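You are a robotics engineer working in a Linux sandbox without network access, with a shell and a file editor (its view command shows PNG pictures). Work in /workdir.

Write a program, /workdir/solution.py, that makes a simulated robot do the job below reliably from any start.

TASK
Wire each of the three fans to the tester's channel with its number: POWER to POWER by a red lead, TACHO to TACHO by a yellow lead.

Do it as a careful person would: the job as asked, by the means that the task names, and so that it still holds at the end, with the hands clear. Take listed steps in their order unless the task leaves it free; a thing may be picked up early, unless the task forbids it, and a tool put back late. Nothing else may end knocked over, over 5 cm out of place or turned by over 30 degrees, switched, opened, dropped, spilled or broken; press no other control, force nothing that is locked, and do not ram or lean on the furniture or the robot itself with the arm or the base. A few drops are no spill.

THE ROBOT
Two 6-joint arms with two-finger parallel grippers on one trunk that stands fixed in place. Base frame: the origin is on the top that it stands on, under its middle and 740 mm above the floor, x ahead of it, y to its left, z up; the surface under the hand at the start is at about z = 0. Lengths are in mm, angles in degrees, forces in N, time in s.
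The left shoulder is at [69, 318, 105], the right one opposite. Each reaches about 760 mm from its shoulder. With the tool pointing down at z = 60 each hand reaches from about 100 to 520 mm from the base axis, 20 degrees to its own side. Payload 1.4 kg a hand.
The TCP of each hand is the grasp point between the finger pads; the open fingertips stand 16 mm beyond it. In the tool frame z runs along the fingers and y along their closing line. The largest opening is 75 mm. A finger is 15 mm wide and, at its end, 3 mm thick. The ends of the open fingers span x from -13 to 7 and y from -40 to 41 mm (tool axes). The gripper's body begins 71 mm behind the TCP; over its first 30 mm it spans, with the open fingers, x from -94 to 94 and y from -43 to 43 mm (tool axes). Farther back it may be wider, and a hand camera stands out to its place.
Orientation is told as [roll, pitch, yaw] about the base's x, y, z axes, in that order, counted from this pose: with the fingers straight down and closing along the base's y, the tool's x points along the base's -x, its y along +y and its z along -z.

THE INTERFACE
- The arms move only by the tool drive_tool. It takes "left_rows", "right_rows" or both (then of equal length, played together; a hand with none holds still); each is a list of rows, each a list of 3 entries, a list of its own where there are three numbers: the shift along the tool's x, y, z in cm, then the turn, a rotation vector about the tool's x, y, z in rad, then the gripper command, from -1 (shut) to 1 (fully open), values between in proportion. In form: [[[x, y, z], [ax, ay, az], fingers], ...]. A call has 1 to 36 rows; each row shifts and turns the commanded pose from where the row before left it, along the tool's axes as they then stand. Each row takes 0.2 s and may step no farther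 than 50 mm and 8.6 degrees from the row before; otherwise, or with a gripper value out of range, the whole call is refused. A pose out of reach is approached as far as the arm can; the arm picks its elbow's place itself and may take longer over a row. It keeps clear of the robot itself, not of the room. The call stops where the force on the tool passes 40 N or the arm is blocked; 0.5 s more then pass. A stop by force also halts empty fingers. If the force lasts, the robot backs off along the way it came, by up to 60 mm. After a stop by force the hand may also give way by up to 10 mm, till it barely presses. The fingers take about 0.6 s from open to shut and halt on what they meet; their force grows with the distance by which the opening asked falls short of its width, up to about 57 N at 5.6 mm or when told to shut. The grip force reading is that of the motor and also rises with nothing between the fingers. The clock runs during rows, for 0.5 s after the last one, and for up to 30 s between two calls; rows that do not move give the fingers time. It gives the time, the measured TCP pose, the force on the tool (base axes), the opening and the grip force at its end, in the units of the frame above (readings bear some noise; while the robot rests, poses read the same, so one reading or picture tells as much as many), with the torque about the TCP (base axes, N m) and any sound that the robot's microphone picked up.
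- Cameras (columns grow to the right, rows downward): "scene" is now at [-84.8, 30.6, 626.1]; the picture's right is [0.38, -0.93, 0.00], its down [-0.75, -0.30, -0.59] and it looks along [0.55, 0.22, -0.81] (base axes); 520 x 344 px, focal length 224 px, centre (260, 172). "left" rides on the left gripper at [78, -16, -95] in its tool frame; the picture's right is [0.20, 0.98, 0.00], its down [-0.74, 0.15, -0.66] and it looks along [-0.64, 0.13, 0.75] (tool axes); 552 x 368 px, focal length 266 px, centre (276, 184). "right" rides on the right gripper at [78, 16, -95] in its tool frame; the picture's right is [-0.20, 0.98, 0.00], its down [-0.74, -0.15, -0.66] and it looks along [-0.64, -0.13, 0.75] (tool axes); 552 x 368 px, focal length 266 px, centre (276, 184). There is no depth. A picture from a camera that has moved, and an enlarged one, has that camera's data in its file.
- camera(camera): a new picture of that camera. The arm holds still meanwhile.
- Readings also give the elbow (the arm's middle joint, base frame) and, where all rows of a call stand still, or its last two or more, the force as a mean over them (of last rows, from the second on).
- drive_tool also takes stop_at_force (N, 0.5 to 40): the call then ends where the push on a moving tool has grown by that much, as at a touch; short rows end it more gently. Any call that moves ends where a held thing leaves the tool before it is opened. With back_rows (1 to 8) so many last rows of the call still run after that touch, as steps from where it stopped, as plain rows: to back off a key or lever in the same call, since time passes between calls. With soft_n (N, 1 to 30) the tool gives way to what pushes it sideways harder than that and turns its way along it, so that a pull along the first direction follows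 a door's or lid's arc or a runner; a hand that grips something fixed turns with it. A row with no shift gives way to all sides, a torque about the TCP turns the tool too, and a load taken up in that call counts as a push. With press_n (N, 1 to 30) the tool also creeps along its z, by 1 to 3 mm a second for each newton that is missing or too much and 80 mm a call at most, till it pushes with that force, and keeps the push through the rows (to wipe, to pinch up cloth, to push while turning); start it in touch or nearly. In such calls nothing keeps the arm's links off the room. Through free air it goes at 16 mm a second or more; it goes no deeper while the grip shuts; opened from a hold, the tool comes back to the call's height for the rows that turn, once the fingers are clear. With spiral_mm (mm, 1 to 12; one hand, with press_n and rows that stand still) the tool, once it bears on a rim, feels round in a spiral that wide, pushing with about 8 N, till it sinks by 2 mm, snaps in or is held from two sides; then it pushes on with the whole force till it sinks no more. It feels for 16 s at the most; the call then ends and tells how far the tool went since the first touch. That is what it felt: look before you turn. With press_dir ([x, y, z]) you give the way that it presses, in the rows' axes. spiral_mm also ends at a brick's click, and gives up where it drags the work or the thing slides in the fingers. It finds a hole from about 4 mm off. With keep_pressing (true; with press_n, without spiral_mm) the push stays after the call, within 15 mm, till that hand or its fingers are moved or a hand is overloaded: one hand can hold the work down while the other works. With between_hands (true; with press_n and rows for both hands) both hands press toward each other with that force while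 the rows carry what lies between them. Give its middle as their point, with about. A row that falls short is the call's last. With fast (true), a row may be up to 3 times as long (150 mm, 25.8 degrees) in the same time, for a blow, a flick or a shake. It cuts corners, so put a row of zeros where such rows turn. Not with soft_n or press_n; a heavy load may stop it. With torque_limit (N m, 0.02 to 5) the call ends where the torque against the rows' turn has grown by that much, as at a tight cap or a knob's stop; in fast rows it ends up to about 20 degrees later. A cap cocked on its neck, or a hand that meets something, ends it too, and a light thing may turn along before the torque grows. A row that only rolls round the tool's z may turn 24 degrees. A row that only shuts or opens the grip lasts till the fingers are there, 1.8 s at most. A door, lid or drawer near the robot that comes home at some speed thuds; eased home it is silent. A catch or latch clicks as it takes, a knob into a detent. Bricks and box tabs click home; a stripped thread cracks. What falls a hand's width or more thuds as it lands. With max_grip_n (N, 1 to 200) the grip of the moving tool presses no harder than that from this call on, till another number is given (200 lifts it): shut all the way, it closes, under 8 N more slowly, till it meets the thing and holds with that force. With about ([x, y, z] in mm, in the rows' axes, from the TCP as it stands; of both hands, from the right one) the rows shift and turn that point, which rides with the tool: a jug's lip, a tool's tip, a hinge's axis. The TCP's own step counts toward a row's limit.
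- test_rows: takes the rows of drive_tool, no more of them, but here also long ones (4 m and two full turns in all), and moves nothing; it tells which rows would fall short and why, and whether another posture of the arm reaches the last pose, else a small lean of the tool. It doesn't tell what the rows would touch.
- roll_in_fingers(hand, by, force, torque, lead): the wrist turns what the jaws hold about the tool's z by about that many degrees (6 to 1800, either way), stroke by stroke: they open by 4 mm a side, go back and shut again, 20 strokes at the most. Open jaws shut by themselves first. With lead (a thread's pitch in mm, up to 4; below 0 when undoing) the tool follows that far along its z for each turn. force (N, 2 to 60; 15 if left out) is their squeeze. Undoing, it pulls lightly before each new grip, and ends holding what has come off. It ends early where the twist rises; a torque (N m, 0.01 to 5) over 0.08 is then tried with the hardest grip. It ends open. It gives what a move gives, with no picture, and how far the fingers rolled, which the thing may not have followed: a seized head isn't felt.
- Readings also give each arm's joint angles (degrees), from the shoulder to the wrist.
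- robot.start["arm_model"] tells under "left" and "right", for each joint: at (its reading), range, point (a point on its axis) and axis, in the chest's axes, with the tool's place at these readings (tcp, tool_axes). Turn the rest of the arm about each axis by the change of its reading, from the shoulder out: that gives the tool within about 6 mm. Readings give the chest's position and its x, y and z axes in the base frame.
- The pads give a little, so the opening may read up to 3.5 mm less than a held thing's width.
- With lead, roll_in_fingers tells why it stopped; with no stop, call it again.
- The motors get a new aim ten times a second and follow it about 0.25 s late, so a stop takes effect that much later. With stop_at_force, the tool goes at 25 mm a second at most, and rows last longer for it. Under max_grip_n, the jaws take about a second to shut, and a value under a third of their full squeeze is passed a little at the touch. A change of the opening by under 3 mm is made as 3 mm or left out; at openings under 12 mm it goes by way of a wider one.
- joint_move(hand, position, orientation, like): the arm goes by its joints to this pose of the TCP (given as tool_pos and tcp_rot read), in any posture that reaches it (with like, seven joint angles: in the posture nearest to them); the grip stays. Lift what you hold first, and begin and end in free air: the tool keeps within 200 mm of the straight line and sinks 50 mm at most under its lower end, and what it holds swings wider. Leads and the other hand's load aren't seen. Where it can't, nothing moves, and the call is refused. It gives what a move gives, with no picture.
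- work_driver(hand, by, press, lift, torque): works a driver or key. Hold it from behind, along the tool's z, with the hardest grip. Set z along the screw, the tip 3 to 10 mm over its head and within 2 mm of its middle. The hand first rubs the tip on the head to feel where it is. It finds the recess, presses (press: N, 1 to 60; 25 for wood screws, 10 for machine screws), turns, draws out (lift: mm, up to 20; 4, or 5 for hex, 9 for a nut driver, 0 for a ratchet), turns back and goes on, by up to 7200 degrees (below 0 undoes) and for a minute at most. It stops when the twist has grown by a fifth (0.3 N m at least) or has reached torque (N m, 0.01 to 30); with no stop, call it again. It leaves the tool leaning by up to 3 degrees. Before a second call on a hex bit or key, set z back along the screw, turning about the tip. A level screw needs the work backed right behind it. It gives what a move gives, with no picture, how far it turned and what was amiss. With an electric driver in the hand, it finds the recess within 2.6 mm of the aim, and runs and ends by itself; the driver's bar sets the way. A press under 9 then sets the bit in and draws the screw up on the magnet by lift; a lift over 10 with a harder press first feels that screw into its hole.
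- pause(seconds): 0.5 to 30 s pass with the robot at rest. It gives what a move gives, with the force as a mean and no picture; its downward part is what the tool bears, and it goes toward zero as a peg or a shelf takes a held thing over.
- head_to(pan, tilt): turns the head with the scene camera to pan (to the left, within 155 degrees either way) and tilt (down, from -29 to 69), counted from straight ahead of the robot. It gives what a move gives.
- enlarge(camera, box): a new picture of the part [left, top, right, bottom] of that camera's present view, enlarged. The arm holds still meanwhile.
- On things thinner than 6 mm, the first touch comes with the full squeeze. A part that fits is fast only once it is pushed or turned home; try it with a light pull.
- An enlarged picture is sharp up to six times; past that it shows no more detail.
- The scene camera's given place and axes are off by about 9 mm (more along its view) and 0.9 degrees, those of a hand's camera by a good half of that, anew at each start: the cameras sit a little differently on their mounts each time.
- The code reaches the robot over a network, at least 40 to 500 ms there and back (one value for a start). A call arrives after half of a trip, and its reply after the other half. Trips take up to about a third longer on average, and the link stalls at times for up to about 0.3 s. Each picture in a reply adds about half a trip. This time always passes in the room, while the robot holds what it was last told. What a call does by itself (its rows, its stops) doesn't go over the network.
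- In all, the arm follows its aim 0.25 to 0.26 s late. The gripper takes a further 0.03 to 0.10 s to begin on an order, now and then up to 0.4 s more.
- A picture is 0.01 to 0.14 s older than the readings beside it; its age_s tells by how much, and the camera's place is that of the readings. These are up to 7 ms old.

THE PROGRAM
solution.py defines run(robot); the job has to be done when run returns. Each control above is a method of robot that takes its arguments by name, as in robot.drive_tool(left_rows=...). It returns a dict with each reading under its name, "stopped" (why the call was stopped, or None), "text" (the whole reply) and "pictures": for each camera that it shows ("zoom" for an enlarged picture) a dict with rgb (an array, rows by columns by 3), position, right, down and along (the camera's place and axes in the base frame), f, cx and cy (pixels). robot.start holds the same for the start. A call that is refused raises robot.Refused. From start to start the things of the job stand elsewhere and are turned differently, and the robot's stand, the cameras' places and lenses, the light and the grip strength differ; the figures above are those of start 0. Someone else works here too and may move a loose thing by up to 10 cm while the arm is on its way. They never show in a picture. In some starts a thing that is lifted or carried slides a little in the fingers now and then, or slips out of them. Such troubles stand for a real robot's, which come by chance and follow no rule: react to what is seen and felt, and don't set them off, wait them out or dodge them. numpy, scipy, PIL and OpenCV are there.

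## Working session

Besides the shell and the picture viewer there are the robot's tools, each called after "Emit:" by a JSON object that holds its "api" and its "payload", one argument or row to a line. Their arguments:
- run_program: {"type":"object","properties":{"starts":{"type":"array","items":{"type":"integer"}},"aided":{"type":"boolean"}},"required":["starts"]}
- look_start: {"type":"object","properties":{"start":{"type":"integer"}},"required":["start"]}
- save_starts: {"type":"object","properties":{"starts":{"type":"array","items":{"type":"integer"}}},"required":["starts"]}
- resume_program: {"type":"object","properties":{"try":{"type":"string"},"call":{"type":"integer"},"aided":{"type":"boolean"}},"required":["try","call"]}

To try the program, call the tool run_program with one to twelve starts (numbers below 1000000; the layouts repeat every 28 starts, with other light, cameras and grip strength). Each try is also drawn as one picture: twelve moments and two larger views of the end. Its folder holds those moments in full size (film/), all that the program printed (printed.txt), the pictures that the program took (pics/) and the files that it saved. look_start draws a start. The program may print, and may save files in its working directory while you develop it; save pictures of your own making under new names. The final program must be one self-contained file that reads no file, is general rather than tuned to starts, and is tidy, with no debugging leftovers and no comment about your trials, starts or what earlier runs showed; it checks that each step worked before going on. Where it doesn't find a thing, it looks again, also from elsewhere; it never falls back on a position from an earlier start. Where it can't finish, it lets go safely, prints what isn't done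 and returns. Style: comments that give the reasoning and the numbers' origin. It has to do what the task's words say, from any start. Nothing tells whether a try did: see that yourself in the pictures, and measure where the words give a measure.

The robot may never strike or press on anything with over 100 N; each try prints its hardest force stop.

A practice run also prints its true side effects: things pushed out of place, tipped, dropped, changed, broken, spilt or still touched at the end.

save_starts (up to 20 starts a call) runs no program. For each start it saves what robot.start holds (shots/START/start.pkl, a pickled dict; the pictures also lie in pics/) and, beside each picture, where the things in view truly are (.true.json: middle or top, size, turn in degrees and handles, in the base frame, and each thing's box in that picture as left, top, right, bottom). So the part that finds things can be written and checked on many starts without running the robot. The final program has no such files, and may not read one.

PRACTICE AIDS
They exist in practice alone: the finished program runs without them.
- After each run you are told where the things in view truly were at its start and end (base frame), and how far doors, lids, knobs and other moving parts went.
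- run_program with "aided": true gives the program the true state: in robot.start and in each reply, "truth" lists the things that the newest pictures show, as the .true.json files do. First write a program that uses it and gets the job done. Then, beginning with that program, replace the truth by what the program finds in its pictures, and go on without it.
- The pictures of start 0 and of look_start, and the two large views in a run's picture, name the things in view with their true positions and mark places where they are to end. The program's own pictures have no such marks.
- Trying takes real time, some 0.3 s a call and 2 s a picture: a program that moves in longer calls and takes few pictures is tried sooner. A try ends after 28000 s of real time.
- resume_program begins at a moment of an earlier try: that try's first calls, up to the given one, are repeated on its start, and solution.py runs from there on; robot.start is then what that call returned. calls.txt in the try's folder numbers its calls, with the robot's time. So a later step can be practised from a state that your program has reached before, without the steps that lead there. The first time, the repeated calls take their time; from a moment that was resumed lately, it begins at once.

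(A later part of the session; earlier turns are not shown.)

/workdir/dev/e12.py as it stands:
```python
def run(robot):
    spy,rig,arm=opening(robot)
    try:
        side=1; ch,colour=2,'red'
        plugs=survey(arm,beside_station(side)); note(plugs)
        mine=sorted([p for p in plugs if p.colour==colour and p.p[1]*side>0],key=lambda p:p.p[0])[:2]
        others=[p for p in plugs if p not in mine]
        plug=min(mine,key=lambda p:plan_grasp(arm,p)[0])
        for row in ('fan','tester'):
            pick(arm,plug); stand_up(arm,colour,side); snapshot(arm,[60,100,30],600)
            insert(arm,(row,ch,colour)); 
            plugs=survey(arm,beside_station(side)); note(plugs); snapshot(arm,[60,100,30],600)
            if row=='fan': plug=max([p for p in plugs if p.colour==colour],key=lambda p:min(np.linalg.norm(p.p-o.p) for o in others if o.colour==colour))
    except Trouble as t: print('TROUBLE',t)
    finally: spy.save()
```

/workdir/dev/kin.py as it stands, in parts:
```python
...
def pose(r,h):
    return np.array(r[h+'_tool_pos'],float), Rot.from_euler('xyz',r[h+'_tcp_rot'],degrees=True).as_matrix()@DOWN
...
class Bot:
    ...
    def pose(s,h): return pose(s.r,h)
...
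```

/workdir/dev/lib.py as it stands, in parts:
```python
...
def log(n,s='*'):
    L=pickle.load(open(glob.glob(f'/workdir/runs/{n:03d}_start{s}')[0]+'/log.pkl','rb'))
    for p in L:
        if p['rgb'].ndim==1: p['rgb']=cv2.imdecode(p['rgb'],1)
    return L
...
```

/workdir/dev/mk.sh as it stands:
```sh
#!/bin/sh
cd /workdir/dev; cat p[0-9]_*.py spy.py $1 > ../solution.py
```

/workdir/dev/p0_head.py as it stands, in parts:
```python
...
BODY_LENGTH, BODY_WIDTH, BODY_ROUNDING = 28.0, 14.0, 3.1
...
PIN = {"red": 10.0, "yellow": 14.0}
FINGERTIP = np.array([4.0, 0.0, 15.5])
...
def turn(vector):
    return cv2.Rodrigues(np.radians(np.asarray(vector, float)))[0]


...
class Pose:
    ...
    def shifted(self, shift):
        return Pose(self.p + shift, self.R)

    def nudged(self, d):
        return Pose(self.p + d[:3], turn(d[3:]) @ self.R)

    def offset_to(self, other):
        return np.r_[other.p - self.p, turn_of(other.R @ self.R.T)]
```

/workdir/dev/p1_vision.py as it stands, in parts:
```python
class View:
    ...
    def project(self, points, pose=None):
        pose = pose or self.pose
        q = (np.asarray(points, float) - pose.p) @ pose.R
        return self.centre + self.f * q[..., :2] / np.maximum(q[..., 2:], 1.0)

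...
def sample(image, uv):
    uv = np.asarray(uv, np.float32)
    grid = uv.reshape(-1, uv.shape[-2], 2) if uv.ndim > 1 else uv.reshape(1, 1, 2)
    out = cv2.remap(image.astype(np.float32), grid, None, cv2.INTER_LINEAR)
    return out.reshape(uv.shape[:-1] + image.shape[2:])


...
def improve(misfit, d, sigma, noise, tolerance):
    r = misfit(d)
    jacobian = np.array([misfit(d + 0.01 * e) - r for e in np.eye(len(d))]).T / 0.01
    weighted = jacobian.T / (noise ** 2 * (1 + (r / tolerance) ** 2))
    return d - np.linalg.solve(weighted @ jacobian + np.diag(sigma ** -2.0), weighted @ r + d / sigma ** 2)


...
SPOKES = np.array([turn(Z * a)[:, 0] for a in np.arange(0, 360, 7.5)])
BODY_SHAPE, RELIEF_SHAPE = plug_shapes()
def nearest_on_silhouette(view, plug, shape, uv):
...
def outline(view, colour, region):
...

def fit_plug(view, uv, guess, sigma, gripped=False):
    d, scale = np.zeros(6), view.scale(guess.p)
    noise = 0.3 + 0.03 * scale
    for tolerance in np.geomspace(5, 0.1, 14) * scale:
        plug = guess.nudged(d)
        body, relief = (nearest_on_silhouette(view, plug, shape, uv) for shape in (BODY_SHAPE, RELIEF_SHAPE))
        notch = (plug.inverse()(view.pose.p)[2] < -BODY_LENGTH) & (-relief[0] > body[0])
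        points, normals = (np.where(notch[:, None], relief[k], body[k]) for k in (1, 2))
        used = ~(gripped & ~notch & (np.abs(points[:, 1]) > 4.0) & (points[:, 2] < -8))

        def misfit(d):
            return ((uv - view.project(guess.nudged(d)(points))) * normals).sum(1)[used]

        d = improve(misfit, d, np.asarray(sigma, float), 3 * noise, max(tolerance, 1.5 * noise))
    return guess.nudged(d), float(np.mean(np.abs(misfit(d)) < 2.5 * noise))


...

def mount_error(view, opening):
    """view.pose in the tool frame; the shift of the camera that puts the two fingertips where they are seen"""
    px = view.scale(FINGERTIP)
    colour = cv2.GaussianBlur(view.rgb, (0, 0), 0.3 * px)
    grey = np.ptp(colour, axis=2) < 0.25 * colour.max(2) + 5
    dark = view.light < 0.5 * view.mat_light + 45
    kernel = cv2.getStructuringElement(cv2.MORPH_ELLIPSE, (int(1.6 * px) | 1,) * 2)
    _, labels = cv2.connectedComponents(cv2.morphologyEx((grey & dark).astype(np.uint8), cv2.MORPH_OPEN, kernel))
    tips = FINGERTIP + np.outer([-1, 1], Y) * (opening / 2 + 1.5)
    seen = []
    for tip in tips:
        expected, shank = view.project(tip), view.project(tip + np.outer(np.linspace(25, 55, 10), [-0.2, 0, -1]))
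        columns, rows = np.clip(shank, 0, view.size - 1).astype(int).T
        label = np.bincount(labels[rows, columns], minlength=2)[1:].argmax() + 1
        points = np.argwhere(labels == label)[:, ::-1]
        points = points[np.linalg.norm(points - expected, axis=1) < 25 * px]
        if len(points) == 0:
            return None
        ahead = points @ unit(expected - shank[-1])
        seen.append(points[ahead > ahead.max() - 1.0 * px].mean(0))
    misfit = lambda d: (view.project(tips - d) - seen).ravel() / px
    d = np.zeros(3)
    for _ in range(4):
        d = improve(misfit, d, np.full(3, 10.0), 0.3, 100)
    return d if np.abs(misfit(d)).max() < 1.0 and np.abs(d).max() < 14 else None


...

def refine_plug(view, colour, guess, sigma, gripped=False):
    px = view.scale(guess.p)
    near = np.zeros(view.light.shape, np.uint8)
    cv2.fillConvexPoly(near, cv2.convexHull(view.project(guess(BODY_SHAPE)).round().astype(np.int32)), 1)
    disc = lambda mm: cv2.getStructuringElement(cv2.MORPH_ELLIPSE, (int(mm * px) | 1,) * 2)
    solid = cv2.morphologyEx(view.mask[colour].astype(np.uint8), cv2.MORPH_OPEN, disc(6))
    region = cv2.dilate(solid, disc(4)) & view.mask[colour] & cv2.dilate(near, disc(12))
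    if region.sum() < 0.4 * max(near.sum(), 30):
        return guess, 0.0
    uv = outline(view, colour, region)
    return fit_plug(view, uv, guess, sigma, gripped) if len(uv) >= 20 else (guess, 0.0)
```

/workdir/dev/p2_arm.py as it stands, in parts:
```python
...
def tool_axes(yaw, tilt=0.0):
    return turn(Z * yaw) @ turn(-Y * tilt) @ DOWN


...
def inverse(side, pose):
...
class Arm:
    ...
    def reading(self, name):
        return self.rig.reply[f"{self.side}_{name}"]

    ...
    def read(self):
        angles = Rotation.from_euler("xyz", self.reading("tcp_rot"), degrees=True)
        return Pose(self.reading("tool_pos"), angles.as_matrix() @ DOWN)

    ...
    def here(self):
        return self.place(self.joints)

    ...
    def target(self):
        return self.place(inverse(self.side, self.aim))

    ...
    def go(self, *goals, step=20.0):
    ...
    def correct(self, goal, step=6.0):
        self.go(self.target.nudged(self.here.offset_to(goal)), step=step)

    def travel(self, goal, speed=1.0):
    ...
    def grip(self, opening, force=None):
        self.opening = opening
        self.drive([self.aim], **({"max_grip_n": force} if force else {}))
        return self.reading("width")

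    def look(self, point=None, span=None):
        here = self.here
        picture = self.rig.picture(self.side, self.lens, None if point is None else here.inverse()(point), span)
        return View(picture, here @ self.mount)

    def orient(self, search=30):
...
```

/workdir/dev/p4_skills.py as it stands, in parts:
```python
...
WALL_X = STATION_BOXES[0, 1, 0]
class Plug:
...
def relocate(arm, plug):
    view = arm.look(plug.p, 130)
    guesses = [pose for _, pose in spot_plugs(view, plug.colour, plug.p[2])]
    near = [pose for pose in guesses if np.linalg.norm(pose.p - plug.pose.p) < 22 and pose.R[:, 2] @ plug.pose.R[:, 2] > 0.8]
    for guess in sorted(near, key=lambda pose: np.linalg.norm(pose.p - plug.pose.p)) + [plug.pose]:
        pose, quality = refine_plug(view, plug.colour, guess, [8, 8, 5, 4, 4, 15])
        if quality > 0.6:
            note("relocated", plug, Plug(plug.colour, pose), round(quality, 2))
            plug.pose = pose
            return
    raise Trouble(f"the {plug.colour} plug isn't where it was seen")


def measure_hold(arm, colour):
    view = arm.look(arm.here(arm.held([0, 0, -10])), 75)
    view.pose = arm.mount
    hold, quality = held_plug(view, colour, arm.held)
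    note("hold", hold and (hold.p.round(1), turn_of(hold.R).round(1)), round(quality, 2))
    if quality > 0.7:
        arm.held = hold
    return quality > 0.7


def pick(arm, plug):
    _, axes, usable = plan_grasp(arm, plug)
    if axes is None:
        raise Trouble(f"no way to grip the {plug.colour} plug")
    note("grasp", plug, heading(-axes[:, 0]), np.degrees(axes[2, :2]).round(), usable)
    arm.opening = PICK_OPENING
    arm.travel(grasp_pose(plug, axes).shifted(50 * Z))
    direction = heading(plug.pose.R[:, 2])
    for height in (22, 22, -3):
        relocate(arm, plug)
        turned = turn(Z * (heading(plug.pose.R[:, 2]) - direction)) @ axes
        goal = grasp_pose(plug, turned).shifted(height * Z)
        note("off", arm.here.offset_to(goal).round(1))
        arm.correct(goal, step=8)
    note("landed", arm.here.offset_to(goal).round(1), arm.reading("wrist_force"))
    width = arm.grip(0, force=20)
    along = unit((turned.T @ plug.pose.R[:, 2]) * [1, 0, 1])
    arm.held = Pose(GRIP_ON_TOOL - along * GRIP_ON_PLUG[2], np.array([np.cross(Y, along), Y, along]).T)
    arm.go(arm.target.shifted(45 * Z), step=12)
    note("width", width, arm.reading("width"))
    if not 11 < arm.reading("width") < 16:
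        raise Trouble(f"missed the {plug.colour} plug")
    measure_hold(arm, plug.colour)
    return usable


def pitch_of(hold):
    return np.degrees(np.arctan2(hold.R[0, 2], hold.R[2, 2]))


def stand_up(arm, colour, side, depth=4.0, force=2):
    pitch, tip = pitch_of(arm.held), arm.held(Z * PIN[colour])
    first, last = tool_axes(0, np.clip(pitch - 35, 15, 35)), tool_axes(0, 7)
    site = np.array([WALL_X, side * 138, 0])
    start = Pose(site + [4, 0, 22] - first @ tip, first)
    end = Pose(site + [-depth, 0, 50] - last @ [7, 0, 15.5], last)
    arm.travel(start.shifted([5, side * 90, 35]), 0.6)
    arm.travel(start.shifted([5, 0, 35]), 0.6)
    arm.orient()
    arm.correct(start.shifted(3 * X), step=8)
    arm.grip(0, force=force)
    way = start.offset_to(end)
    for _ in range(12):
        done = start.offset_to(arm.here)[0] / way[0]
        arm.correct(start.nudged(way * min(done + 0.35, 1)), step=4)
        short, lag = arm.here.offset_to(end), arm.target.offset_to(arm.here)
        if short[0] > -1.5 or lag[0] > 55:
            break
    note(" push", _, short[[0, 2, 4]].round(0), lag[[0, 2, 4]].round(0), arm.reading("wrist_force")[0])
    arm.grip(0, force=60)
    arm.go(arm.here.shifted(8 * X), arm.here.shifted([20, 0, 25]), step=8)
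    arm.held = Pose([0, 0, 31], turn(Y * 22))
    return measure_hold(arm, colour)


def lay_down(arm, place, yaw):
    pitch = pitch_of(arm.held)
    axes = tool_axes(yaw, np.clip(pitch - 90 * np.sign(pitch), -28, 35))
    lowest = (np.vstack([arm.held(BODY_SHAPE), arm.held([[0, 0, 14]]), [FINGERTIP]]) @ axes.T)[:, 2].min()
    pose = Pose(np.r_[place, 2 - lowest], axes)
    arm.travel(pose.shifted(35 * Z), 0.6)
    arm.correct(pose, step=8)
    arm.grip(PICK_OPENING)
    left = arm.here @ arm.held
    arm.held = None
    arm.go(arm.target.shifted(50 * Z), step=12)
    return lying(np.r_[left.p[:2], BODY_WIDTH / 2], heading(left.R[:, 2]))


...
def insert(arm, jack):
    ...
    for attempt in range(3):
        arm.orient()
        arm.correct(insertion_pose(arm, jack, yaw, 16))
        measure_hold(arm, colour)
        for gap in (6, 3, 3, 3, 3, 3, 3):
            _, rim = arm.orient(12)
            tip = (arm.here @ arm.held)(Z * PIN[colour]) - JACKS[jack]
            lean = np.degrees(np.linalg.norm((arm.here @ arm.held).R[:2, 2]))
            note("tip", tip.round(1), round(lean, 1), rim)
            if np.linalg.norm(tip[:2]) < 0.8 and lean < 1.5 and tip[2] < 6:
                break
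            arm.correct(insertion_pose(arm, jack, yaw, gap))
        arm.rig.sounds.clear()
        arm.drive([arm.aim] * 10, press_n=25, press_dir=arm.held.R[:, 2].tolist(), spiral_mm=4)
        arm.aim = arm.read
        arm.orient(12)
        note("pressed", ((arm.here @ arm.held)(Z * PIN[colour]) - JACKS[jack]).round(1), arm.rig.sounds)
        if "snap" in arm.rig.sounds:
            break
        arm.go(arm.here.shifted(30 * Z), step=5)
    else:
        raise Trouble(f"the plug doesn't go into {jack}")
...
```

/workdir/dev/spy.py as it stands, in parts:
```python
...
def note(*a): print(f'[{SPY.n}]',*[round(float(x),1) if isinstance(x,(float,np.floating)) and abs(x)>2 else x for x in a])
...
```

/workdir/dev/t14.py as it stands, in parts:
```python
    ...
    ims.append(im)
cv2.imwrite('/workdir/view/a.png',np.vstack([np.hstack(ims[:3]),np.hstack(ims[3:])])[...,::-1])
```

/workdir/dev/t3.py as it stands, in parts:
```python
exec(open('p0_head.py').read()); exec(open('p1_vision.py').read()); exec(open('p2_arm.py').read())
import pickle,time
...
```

Emit:
{"api": "run_program", "payload": {
  "starts": [0,3],
  "aided": true
}}

```text
start 0: the program ran to its end; ended at 399 s after 197 calls; force stops 0; side effects: ri yellow0 a is still touched; picture: runs/020_start0/film.png
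truly, at the start (base frame, mm): red test lead middle [261.0, 489.0, 3.0]; red plug middle [183.0, 420.0, 7.0], turned -115.0 degrees; red plug middle [223.0, 393.0, 7.0], turned -114.0 degrees; red test lead middle [355.0, -164.0, 3.0]; red plug middle [345.0, -62.0, 7.0], turned -94.0 degrees; red plug middle [393.0, -68.0, 7.0], turned -81.0 degrees; red test lead middle [441.0, 520.0, 4.0]; red plug middle [475.0, 422.0, 7.0], turned -154.0 degrees; red plug middle [517.0, 450.0, 7.0], turned -96.0 degrees; yellow test lead middle [178.0, -107.0, 3.0]; yellow plug middle [184.0, -2.0, 7.0], turned -105.0 degrees; yellow plug middle [230.0, -16.0, 7.0], turned -113.0 degrees; yellow test lead middle [424.0, 562.0, 4.0]; yellow plug middle [364.0, 476.0, 7.0], turned -108.0 degrees; yellow plug middle [412.0, 455.0, 7.0], turned -38.0 degrees; yellow test lead middle [468.0, -138.0, 3.0]
truly, at the end (base frame, mm): red test lead middle [268.0, 494.0, 16.0]; red plug middle [260.0, 413.0, 7.0], turned -132.0 degrees; red plug middle [236.0, 426.0, 16.0], turned -137.0 degrees; red test lead middle [355.0, -164.0, 3.0]; red plug middle [346.0, -62.0, 7.0], turned 5.0 degrees; red plug middle [393.0, -68.0, 7.0], turned 94.0 degrees; red test lead middle [441.0, 520.0, 4.0]; red plug middle [475.0, 422.0, 7.0], turned -128.0 degrees; red plug middle [517.0, 450.0, 7.0], turned -110.0 degrees; yellow test lead middle [352.0, -59.0, 54.0]; yellow plug middle [285.0, -8.0, 83.0], turned -21.0 degrees; yellow plug middle [270.0, -5.0, 7.0], turned -107.0 degrees; yellow test lead middle [418.0, 545.0, 5.0]; yellow plug middle [386.0, 437.0, 7.0], turned -99.0 degrees; yellow plug middle [412.0, 454.0, 7.0], turned -167.0 degrees; yellow test lead middle [468.0, -138.0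, 3.0]
== red -28 -20 2 4
[28] hold (array([14.2,  0.3, 18.3]), array([ 0.2, 65.2,  0.1])) 0.63
[44]  push 10 [ 2.  3. -1.] [28. -1. -7.] 2.1
[47] hold (array([-1.9,  0.3, 30.1]), array([-0.2, 27.2,  0. ])) 0.78
true pitch 27.0
== red -28 -22 1 4
[65] hold (array([16.2,  0.2, 18.2]), array([ 0. , 70.2,  0.1])) 0.75
[81]  push 10 [ 2.  1. -0.] [25.  0. -7.] 2.9
[84] hold (array([-2.1,  0.3, 33.1]), array([-0.3, 25. ,  0.1])) 0.84
true pitch 24.0
== red -10 -20 2 7
[102] hold (array([13.7,  0.2, 13.4]), array([-0.1, 59.1, -0. ])) 0.89
[117]  push 9 [ 2.  1. -0.] [ 40.  -2. -10.] 5.2
[120] hold (array([-10.7,   1.7,  35.4]), array([-0.3, 33.5, -0.1])) 0.63
true pitch 20.0
== red 10 -20 2 4
[138] hold (array([ 36.5,  -7.9, -40.4]), array([  0.1, 155. ,  -0.1])) 0.21
[152]  push 8 [ 6.  2. -2.] [33. -1. -8.] 2.2
[155] hold (array([-13.6,   1.9,  40.1]), array([-0.5, 22.3,  0. ])) 0.7
true pitch 13.0
== yellow -28 -20 2 4
[179] hold (array([17.2, -0.1, 12.9]), array([-0.1, 81.7, -0. ])) 0.86
[191]  push 5 [ 1. 10.  8.] [16.  3. -4.] 2.4
[194] hold (array([ 3.5,  0.3, 27.4]), array([-0.2, 52.2,  0.2])) 0.84
true pitch 40.0
  [197] drive l t398.8 [281.4, -7.4, 102.1] [3.9, 3.2, -21.6] F[-1.7, 2.7, -1.0] w13.0 g57.0   ['left hand out of reach, approached as far as the arm can=row 18 (row 18: joint 4 at its end (1 is at the shoulder); short by 7.0 mm and 3.0 degrees)']
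TROUBLE the arm was stopped on its way

start 3: the program ran to its end; ended at 599 s after 306 calls; force stops 0; side effects: none; picture: runs/020_start3/film.png
truly, at the start (base frame, mm): red test lead middle [216.0, 22.0, 3.0]; red plug middle [198.0, -80.0, 7.0], turned -76.0 degrees; red plug middle [246.0, -77.0, 7.0], turned -76.0 degrees; red test lead middle [371.0, -676.0, 3.0]; red plug middle [373.0, -573.0, 7.0], turned -101.0 degrees; red plug middle [420.0, -585.0, 7.0], turned -88.0 degrees; red test lead middle [587.0, -13.0, 3.0]; yellow test lead middle [237.0, -688.0, 3.0]; yellow plug middle [225.0, -584.0, 7.0], turned -95.0 degrees; yellow plug middle [273.0, -590.0, 7.0], turned -103.0 degrees; yellow test lead middle [377.0, -16.0, 3.0]; yellow plug middle [301.0, -89.0, 7.0], turned -117.0 degrees; yellow plug middle [341.0, -115.0, 7.0], turned -133.0 degrees; yellow test lead middle [505.0, -668.0, 3.0]; yellow plug middle [463.0, -571.0, 7.0], turned -78.0 degrees; yellow plug middle [510.0, -563.0, 7.0], turned -86.0 degrees
truly, at the end (base frame, mm): red test lead middle [327.0, -120.0, 8.0]; red plug middle [218.0, -77.0, 8.0], turned 82.0 degrees; red plug middle [312.0, -39.0, 10.0], turned 78.0 degrees; red test lead middle [349.0, -577.0, 9.0]; red plug middle [206.0, -543.0, 11.0], turned 7.0 degrees; red plug middle [495.0, -522.0, 10.0], turned 110.0 degrees; red test lead middle [587.0, -13.0, 3.0]; yellow test lead middle [279.0, -601.0, 11.0]; yellow plug middle [242.0, -541.0, 10.0], turned -30.0 degrees; yellow plug middle [221.0, -526.0, 12.0], turned -35.0 degrees; yellow test lead middle [382.0, -20.0, 3.0]; yellow plug middle [301.0, -89.0, 7.0], turned 43.0 degrees; yellow plug middle [341.0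, -116.0, 7.0], turned -109.0 degrees; yellow test lead middle [505.0, -668.0, 3.0]; yellow plug middle [463.0, -571.0, 7.0], turned -14.0 degrees; yellow plug middle [510.0, -563.0, 7.0], turned -106.0 degrees
== red -28 -20 2 4
[26] hold (array([15.4,  0.4, 16.8]), array([-0.2, 69.7,  0.1])) 0.83
[42]  push 9 [ 4.  3. -0.] [19. -0. -5.] 1.2
[45] hold (array([-6.6, -2.3, 42.4]), array([-0.1, 58.3, -0.1])) 0.58
true pitch 22.0
== red -28 -22 1 4
[63] hold (array([-1.9, -1.8, 29.4]), array([ 0. , 67.3,  0. ])) 0.38
[80]  push 11 [ 2.  1. -0.] [27.  1. -6.] 3.0
[83] hold (array([-33.6,  -8.4,  61. ]), array([  0.7, -21. ,   0.2])) 0.42
true pitch 47.0
== red -10 -20 2 7
[101] hold (array([14. ,  0.2, 16.6]), array([-0. , 60.9, -0.2])) 0.86
[116]  push 9 [ 7.  1. -1.] [31. -0. -8.] 2.0
[119] hold (array([-20. ,  -4.4,  47.1]), array([ 0.1, 29.3, -0. ])) 0.5
true pitch 12.0
== red 10 -20 2 4
[137] hold (array([20. , -0.3,  3.2]), array([ -0. , 107.4,  -0.1])) 0.67
[151]  push 7 [ 1. 15.  9.] [37.  7. -9.] 4.9
[154] hold (array([ 4.5, -0. , 26.6]), array([-0.3, 43. ,  0. ])) 0.84
true pitch 41.0
== yellow -28 -20 2 4
[179] hold (array([18.4,  0.2, 13.4]), array([-0.2, 79.8, -0.1])) 0.86
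[192]  push 6 [ 0. 10.  7.] [26.  3. -7.] 2.4
[195] hold (array([ 3.8, -0.6, 31.4]), array([-0.2, 41.9, -0.1])) 0.69
true pitch 34.0
== yellow -28 -22 1 4
[213] hold (array([17.1,  0.2, 17.8]), array([-0.2, 57.7,  0. ])) 0.97
[226]  push 7 [ 1.  1. -0.] [26. -2. -6.] 2.3
[229] hold (array([-0.1, -0.1, 30.3]), array([-0.1, 18. ,  0.1])) 0.78
true pitch 18.0
== yellow -10 -20 2 7
[247] hold (array([17.7, -0.1, 14.7]), array([ 0.1, 79.8,  0. ])) 0.84
[260]  push 7 [ 9.  1. -2.] [14. -4. -4.] 1.5
[263] hold (array([-33.2,  -9.2,  72.9]), array([-0.1, 68. ,  0.1])) 0.47
true pitch 7.0
== yellow 10 -20 2 4
[281] hold (array([16.6,  0. ,  6.4]), array([  0.1, 100.1,  -0. ])) 0.74
[295]  push 7 [2. 9. 4.] [ 39.   3. -10.] 5.3
[298] hold None 0.0
true pitch 92.0
```

```bash
cd /workdir/dev; cat > t15.py <<'E'
exec(open('lib.py').read())
ims=[]
for s in (0,3):
  L=log(20,s)
  for i,p in enumerate(L):
    if p.get('tag')!='up': continue
    for j in (i-3,i):
        im=cv2.resize(L[j]['rgb'],(276,184),interpolation=cv2.INTER_AREA); cv2.putText(im,f"{s}:{j} {p['pitch']:.0f}" if j==i else f'{s}:{j}',(3,14),0,.5,(255,255,255),1); ims.append(im)
while len(ims)%6: ims.append(ims[0]*0)
cv2.imwrite('/workdir/view/a.png',np.vstack([np.hstack(ims[i:i+6]) for i in range(0,len(ims),6)])[...,::-1])
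E
python t15.py
```

```text
(no output)
```

View /workdir/view/a.png

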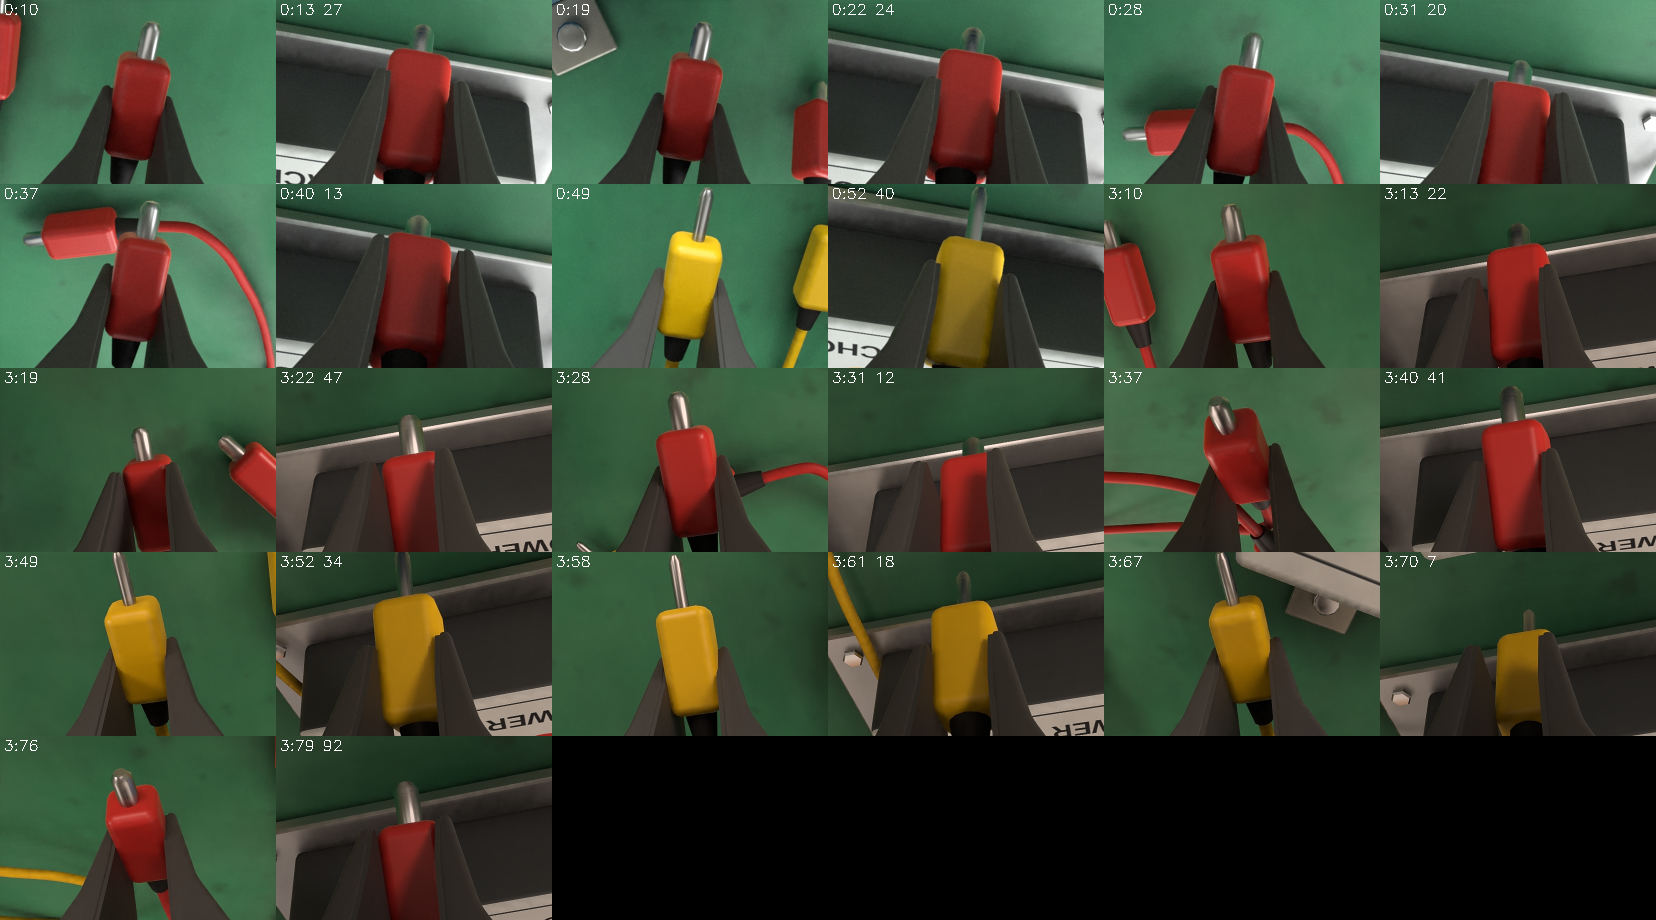

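```bash
cd /workdir/dev; python - <<'E'
s=open('p1_vision.py').read()
a=s.index("def fit_plug"); b=s.index("def mount_error")
s=s[:a]+'''def fit_plug(view, uv, guess, sigma, d):
    scale = view.scale(guess.p)
    noise = 0.3 + 0.03 * scale
    for tolerance in np.geomspace(5, 0.1, 14) * scale:
        plug = guess.nudged(d)
        body, relief = (nearest_on_silhouette(view, plug, shape, uv) for shape in (BODY_SHAPE, RELIEF_SHAPE))
        notch = (plug.inverse()(view.pose.p)[2] < -BODY_LENGTH) & (-relief[0] > body[0])
        points, normals = (np.where(notch[:, None], relief[k], body[k]) for k in (1, 2))

        def misfit(d):
            return ((uv - view.project(guess.nudged(d)(points))) * normals).sum(1)

        d = improve(misfit, d, np.asarray(sigma, float), 3 * noise, max(tolerance, 1.5 * noise))
    return d, float(np.mean(np.abs(misfit(d)) < 2.5 * noise))


def silhouette(view, points, margin):
    mask = np.zeros(view.light.shape, np.uint8)
    cv2.fillConvexPoly(mask, cv2.convexHull(view.project(points).round().astype(np.int32)), 1)
    return cv2.distanceTransform(1 - mask, cv2.DIST_L2, 3) <= margin


def refine_plug(view, colour, guess, sigma, hidden=None):
    px = view.scale(guess.p)
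    disc = lambda mm: cv2.getStructuringElement(cv2.MORPH_ELLIPSE, (int(mm * px) | 1,) * 2)
    solid = cv2.morphologyEx(view.mask[colour].astype(np.uint8), cv2.MORPH_OPEN, disc(6))
    solid = cv2.dilate(solid, disc(4)) & view.mask[colour]
    d, quality = np.zeros(6), 0.0
    for margin in (7, 2):
        region = solid & silhouette(view, guess.nudged(d)(BODY_SHAPE), margin * px)
        if region.sum() < 0.3 * BODY_LENGTH * BODY_WIDTH * px ** 2:
            return guess, 0.0
        uv = outline(view, colour, region)
        if hidden is not None:
            uv = uv[sample(hidden, uv) < 0.5]
        if len(uv) < 20:
            return guess, 0.0
        d, quality = fit_plug(view, uv, guess, sigma, d)
    return guess.nudged(d), quality


def held_plug(view, colour, guess, pitch_sigma):
    """view.pose in the tool frame"""
    finger = np.array([[7, 6.5, 15.5], [7, 10, 15.5], [7, 6.5, -40], [7, 20, -40]])
    hidden = np.any([silhouette(view, finger * [1, side, 1], 0.9 * view.scale(FINGERTIP)) for side in (-1, 1)], 0)
    return refine_plug(view, colour, guess, [6, 0.7, 6, 0.5, pitch_sigma, 0.5], hidden)


'''+s[b:]
s=s[:s.rindex("\n\ndef refine_plug")]
open('p1_vision.py','w').write(s)
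E
cat > t14.py <<'E'
exec(open('lib.py').read())
ims=[]
for s in (0,3):
  L=log(20,s)
  for i,p in enumerate(L):
    if p.get('tag')!='up' or p['pitch']>80: continue
    p=L[i-1]|{k:p[k] for k in ('pitch','colour','mount')}
    v=View(p,Pose(*p['mount'])); 
    R=[held_plug(v,p['colour'],Pose([-1,0,30],turn(Y*g)),15) for g in (15,30,45)]
    h,q=max(R,key=lambda r:r[1]); print(s,i,p['pitch'].round(),h.p.round(1),[(round(pitch_of(h)),round(q,2)) for h,q in R])
    im=p['rgb'].copy()
    for sh in (h(BODY_SHAPE),h(RELIEF_SHAPE),h(np.vstack([SPOKES*2,SPOKES*2+Z*PIN[p['colour']]])))+tuple(np.array([[7, 6.5, 15.5], [7, 10, 15.5], [7, 6.5, -40], [7, 20, -40]])*[1,k,1] for k in (1,-1)):
        cv2.polylines(im,[(cv2.convexHull(v.project(sh).astype(np.float32))*16).astype(np.int32)],True,(0,255,255),1,cv2.LINE_AA,4)
    ims.append(im[:,110:440])
while len(ims)%5: ims.append(ims[0]*0)
ims=[cv2.resize(i,(330,368)) for i in ims]
cv2.imwrite('/workdir/view/a.png',np.vstack([np.hstack(ims[i:i+5]) for i in range(0,len(ims),5)])[...,::-1])
E
python t14.py
```

```text
0 13 27.0 [-2.9  0.4 32.3] [(30, 0.75), (30, 0.75), (31, 0.76)]
0 22 24.0 [-2.1  0.3 33.1] [(25, 0.78), (25, 0.78), (25, 0.78)]
0 31 20.0 [-6.5  0.1 27.5] [(22, 0.81), (22, 0.81), (23, 0.81)]
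0 40 13.0 [-8.6  0.5 31.4] [(15, 0.85), (15, 0.85), (15, 0.85)]
0 52 40.0 [ 3.7 -0.  23.9] [(10, 0.45), (31, 0.54), (32, 0.53)]
3 13 22.0 [-3.4  0.1 31.7] [(22, 0.92), (22, 0.92), (22, 0.92)]
3 22 47.0 [-3.   0.  25.6] [(48, 1.0), (48, 1.0), (49, 1.0)]
3 31 12.0 [-10.1  -0.1  30. ] [(12, 0.95), (12, 0.95), (13, 0.95)]
3 40 41.0 [ 4.5 -0.  26.8] [(19, 0.47), (44, 0.89), (44, 0.89)]
3 52 34.0 [ 4.4 -0.1 28.9] [(35, 0.9), (35, 0.9), (35, 0.9)]
3 61 18.0 [-0.4 -0.2 30.9] [(19, 0.93), (19, 0.93), (19, 0.92)]
3 70 7.0 [-12.4   0.2  35.5] [(6, 0.9), (6, 0.9), (7, 0.9)]
```

View /workdir/view/a.png

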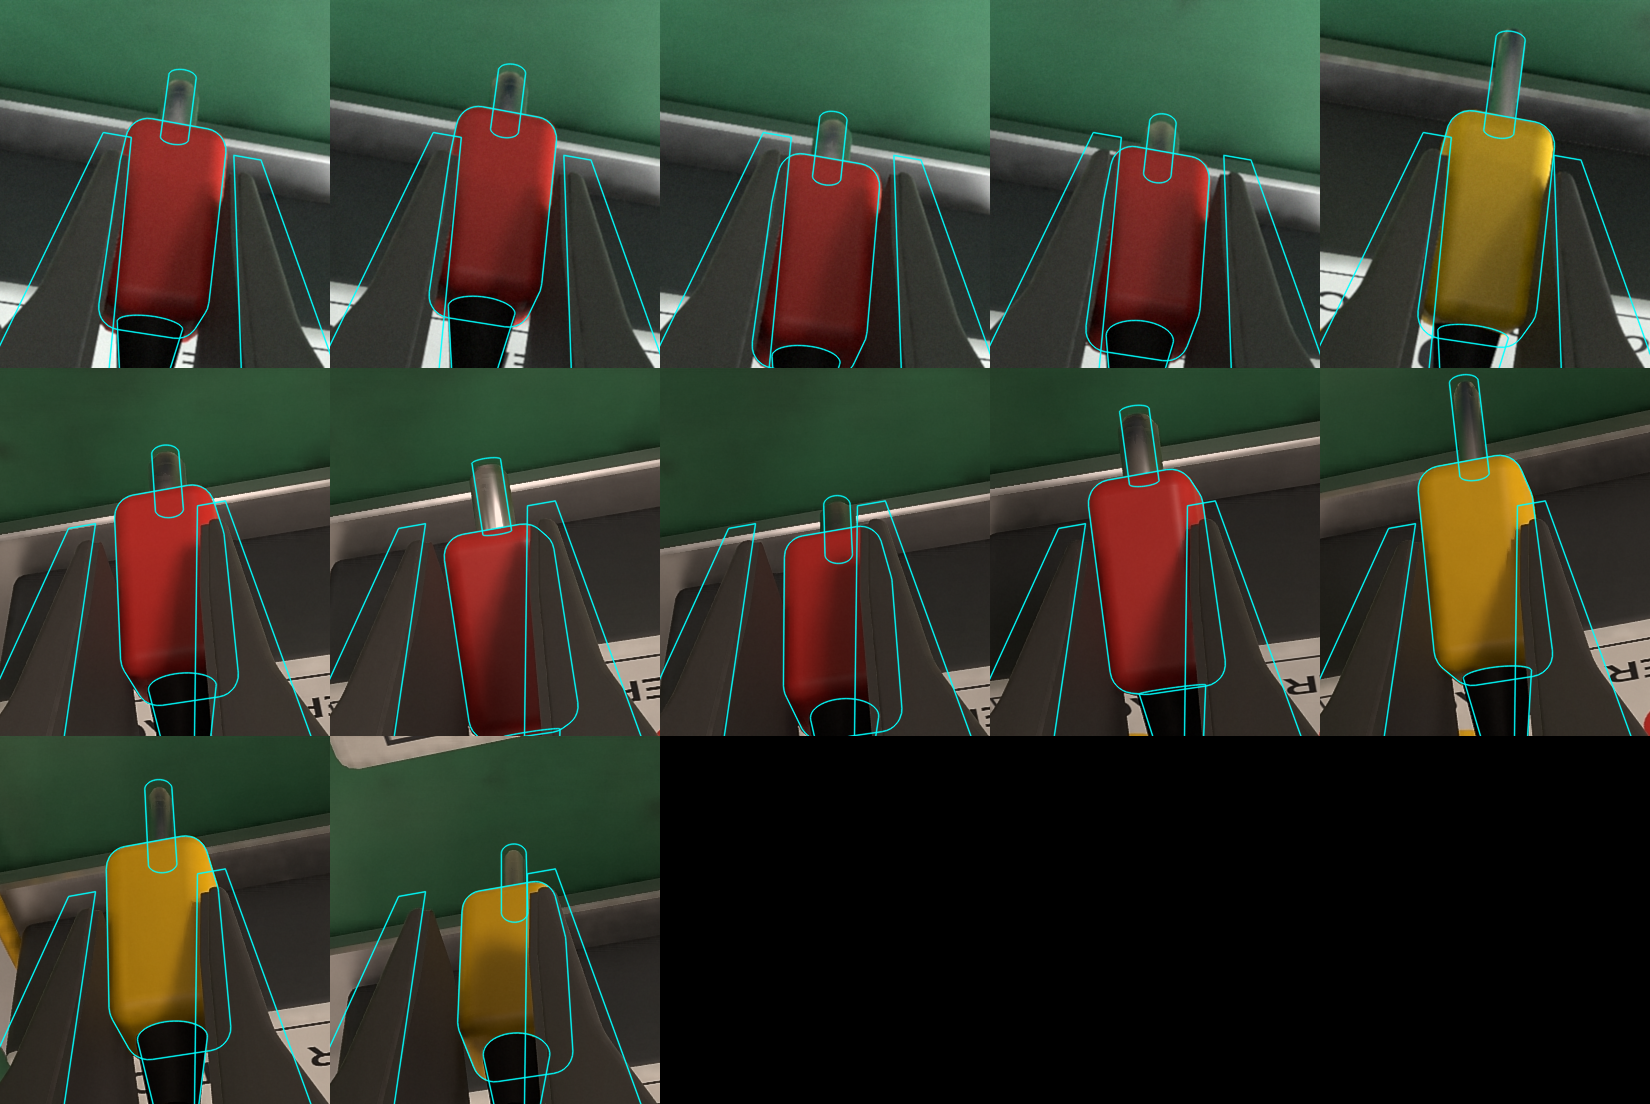

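```bash
cd /workdir/dev; python - <<'E'
s=open('p1_vision.py').read()
s=s.replace("finger = np.array([[7, 6.5, 15.5], [7, 10, 15.5], [7, 6.5, -40], [7, 20, -40]])","finger = np.array([[4, 6.5, 15.5], [4, 10, 15.5], [7, 6.5, 0], [7, 6.5, -40], [7, 20, -40]])")
open('p1_vision.py','w').write(s)
s=open('p4_skills.py').read()
a=s.index("def stand_up"); b=s.index("def lay_down")
s=s[:a]+'''def stand_up(arm, colour, side):
    pitch, tip = pitch_of(arm.held), arm.held(Z * PIN[colour])
    first, last = tool_axes(0, np.clip(pitch - 35, 15, 35)), tool_axes(0, -1)
    site = np.array([WALL_X, side * 138, 0])
    start = Pose(site + [4, 0, 15] - first @ tip, first)
    end = Pose(site + [0, 0, 37] - last @ FINGERTIP, last)
    arm.travel(start.shifted([5, side * 90, 40]), 0.6)
    arm.travel(start.shifted([5, 0, 40]), 0.6)
    arm.orient()
    arm.correct(start.shifted(3 * X), step=8)
    arm.grip(0, force=2)
    way = start.offset_to(end)
    for _ in range(12):
        done = start.offset_to(arm.here)[0] / way[0]
        goal = start.nudged(way * min(done + 0.45, 1))
        arm.correct(goal.shifted(-3 * X), step=4)
        short, lag = arm.here.offset_to(end), arm.target.offset_to(arm.here)
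        if (short[0] > -1.5 and short[4] < 2) or lag[0] > 50:
            break
    note("push", _, short[[0, 2, 4]].round(0), lag[[0, 2, 4]].round(0), arm.reading("wrist_force")[0])
    arm.grip(0, force=60)
    arm.go(arm.here.shifted(8 * X), Pose(arm.here.p + [22, 0, 45], tool_axes(0, 20)), step=8)
    arm.held = Pose([-1, 0, 30], turn(Y * 25))
    return measure_hold(arm, colour, 15)


'''+s[b:]
a=s.index("def measure_hold"); b=s.index("def pick")
s=s[:a]+'''def measure_hold(arm, colour, pitch_sigma):
    view = arm.look(arm.here(arm.held([0, 0, -14])), 75)
    view.pose = arm.mount
    turns = (0, 15, -12) if pitch_sigma > 5 else (0,)
    fits = [held_plug(view, colour, arm.held.nudged(np.r_[0 * Z, Y * by]), pitch_sigma) for by in turns]
    hold, quality = max(fits, key=lambda fit: fit[1])
    note("hold", hold.p.round(1), round(pitch_of(hold)), round(quality, 2))
    if quality > 0.65:
        arm.held = hold
    return quality > 0.65


'''+s[b:]
s=s.replace("    measure_hold(arm, plug.colour)\n","    measure_hold(arm, plug.colour, 2)\n").replace("        measure_hold(arm, colour)\n","        measure_hold(arm, colour, 3)\n")
s=s.replace('''            note("relocated", plug, Plug(plug.colour, pose), round(quality, 2))\n''','').replace('''        note("off", arm.here.offset_to(goal).round(1))\n''','').replace('''    note("width", width, arm.reading("width"))\n''','').replace('width = arm.grip(0, force=20)','arm.grip(0, force=20)')
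s=s.replace('''            note("tip", tip.round(1), round(lean, 1), rim)\n''','').replace('''        arm.rig.sounds.clear()\n''','''        note("tip", tip.round(1), round(lean, 1), rim, "yaw", yaw)\n        arm.rig.sounds.clear()\n''').replace('''    note("landed", arm.here.offset_to(goal).round(1), arm.reading("wrist_force"))\n''','')
open('p4_skills.py','w').write(s)
E
sed -i 's/if not s.quiet or extra or o\[.stopped.\]/if not s.quiet or [e for e in extra if "went since" not in e and "heard" not in e] or o["stopped"]/' spy.py
sh mk.sh e12.py
```

```text
(no output)
```

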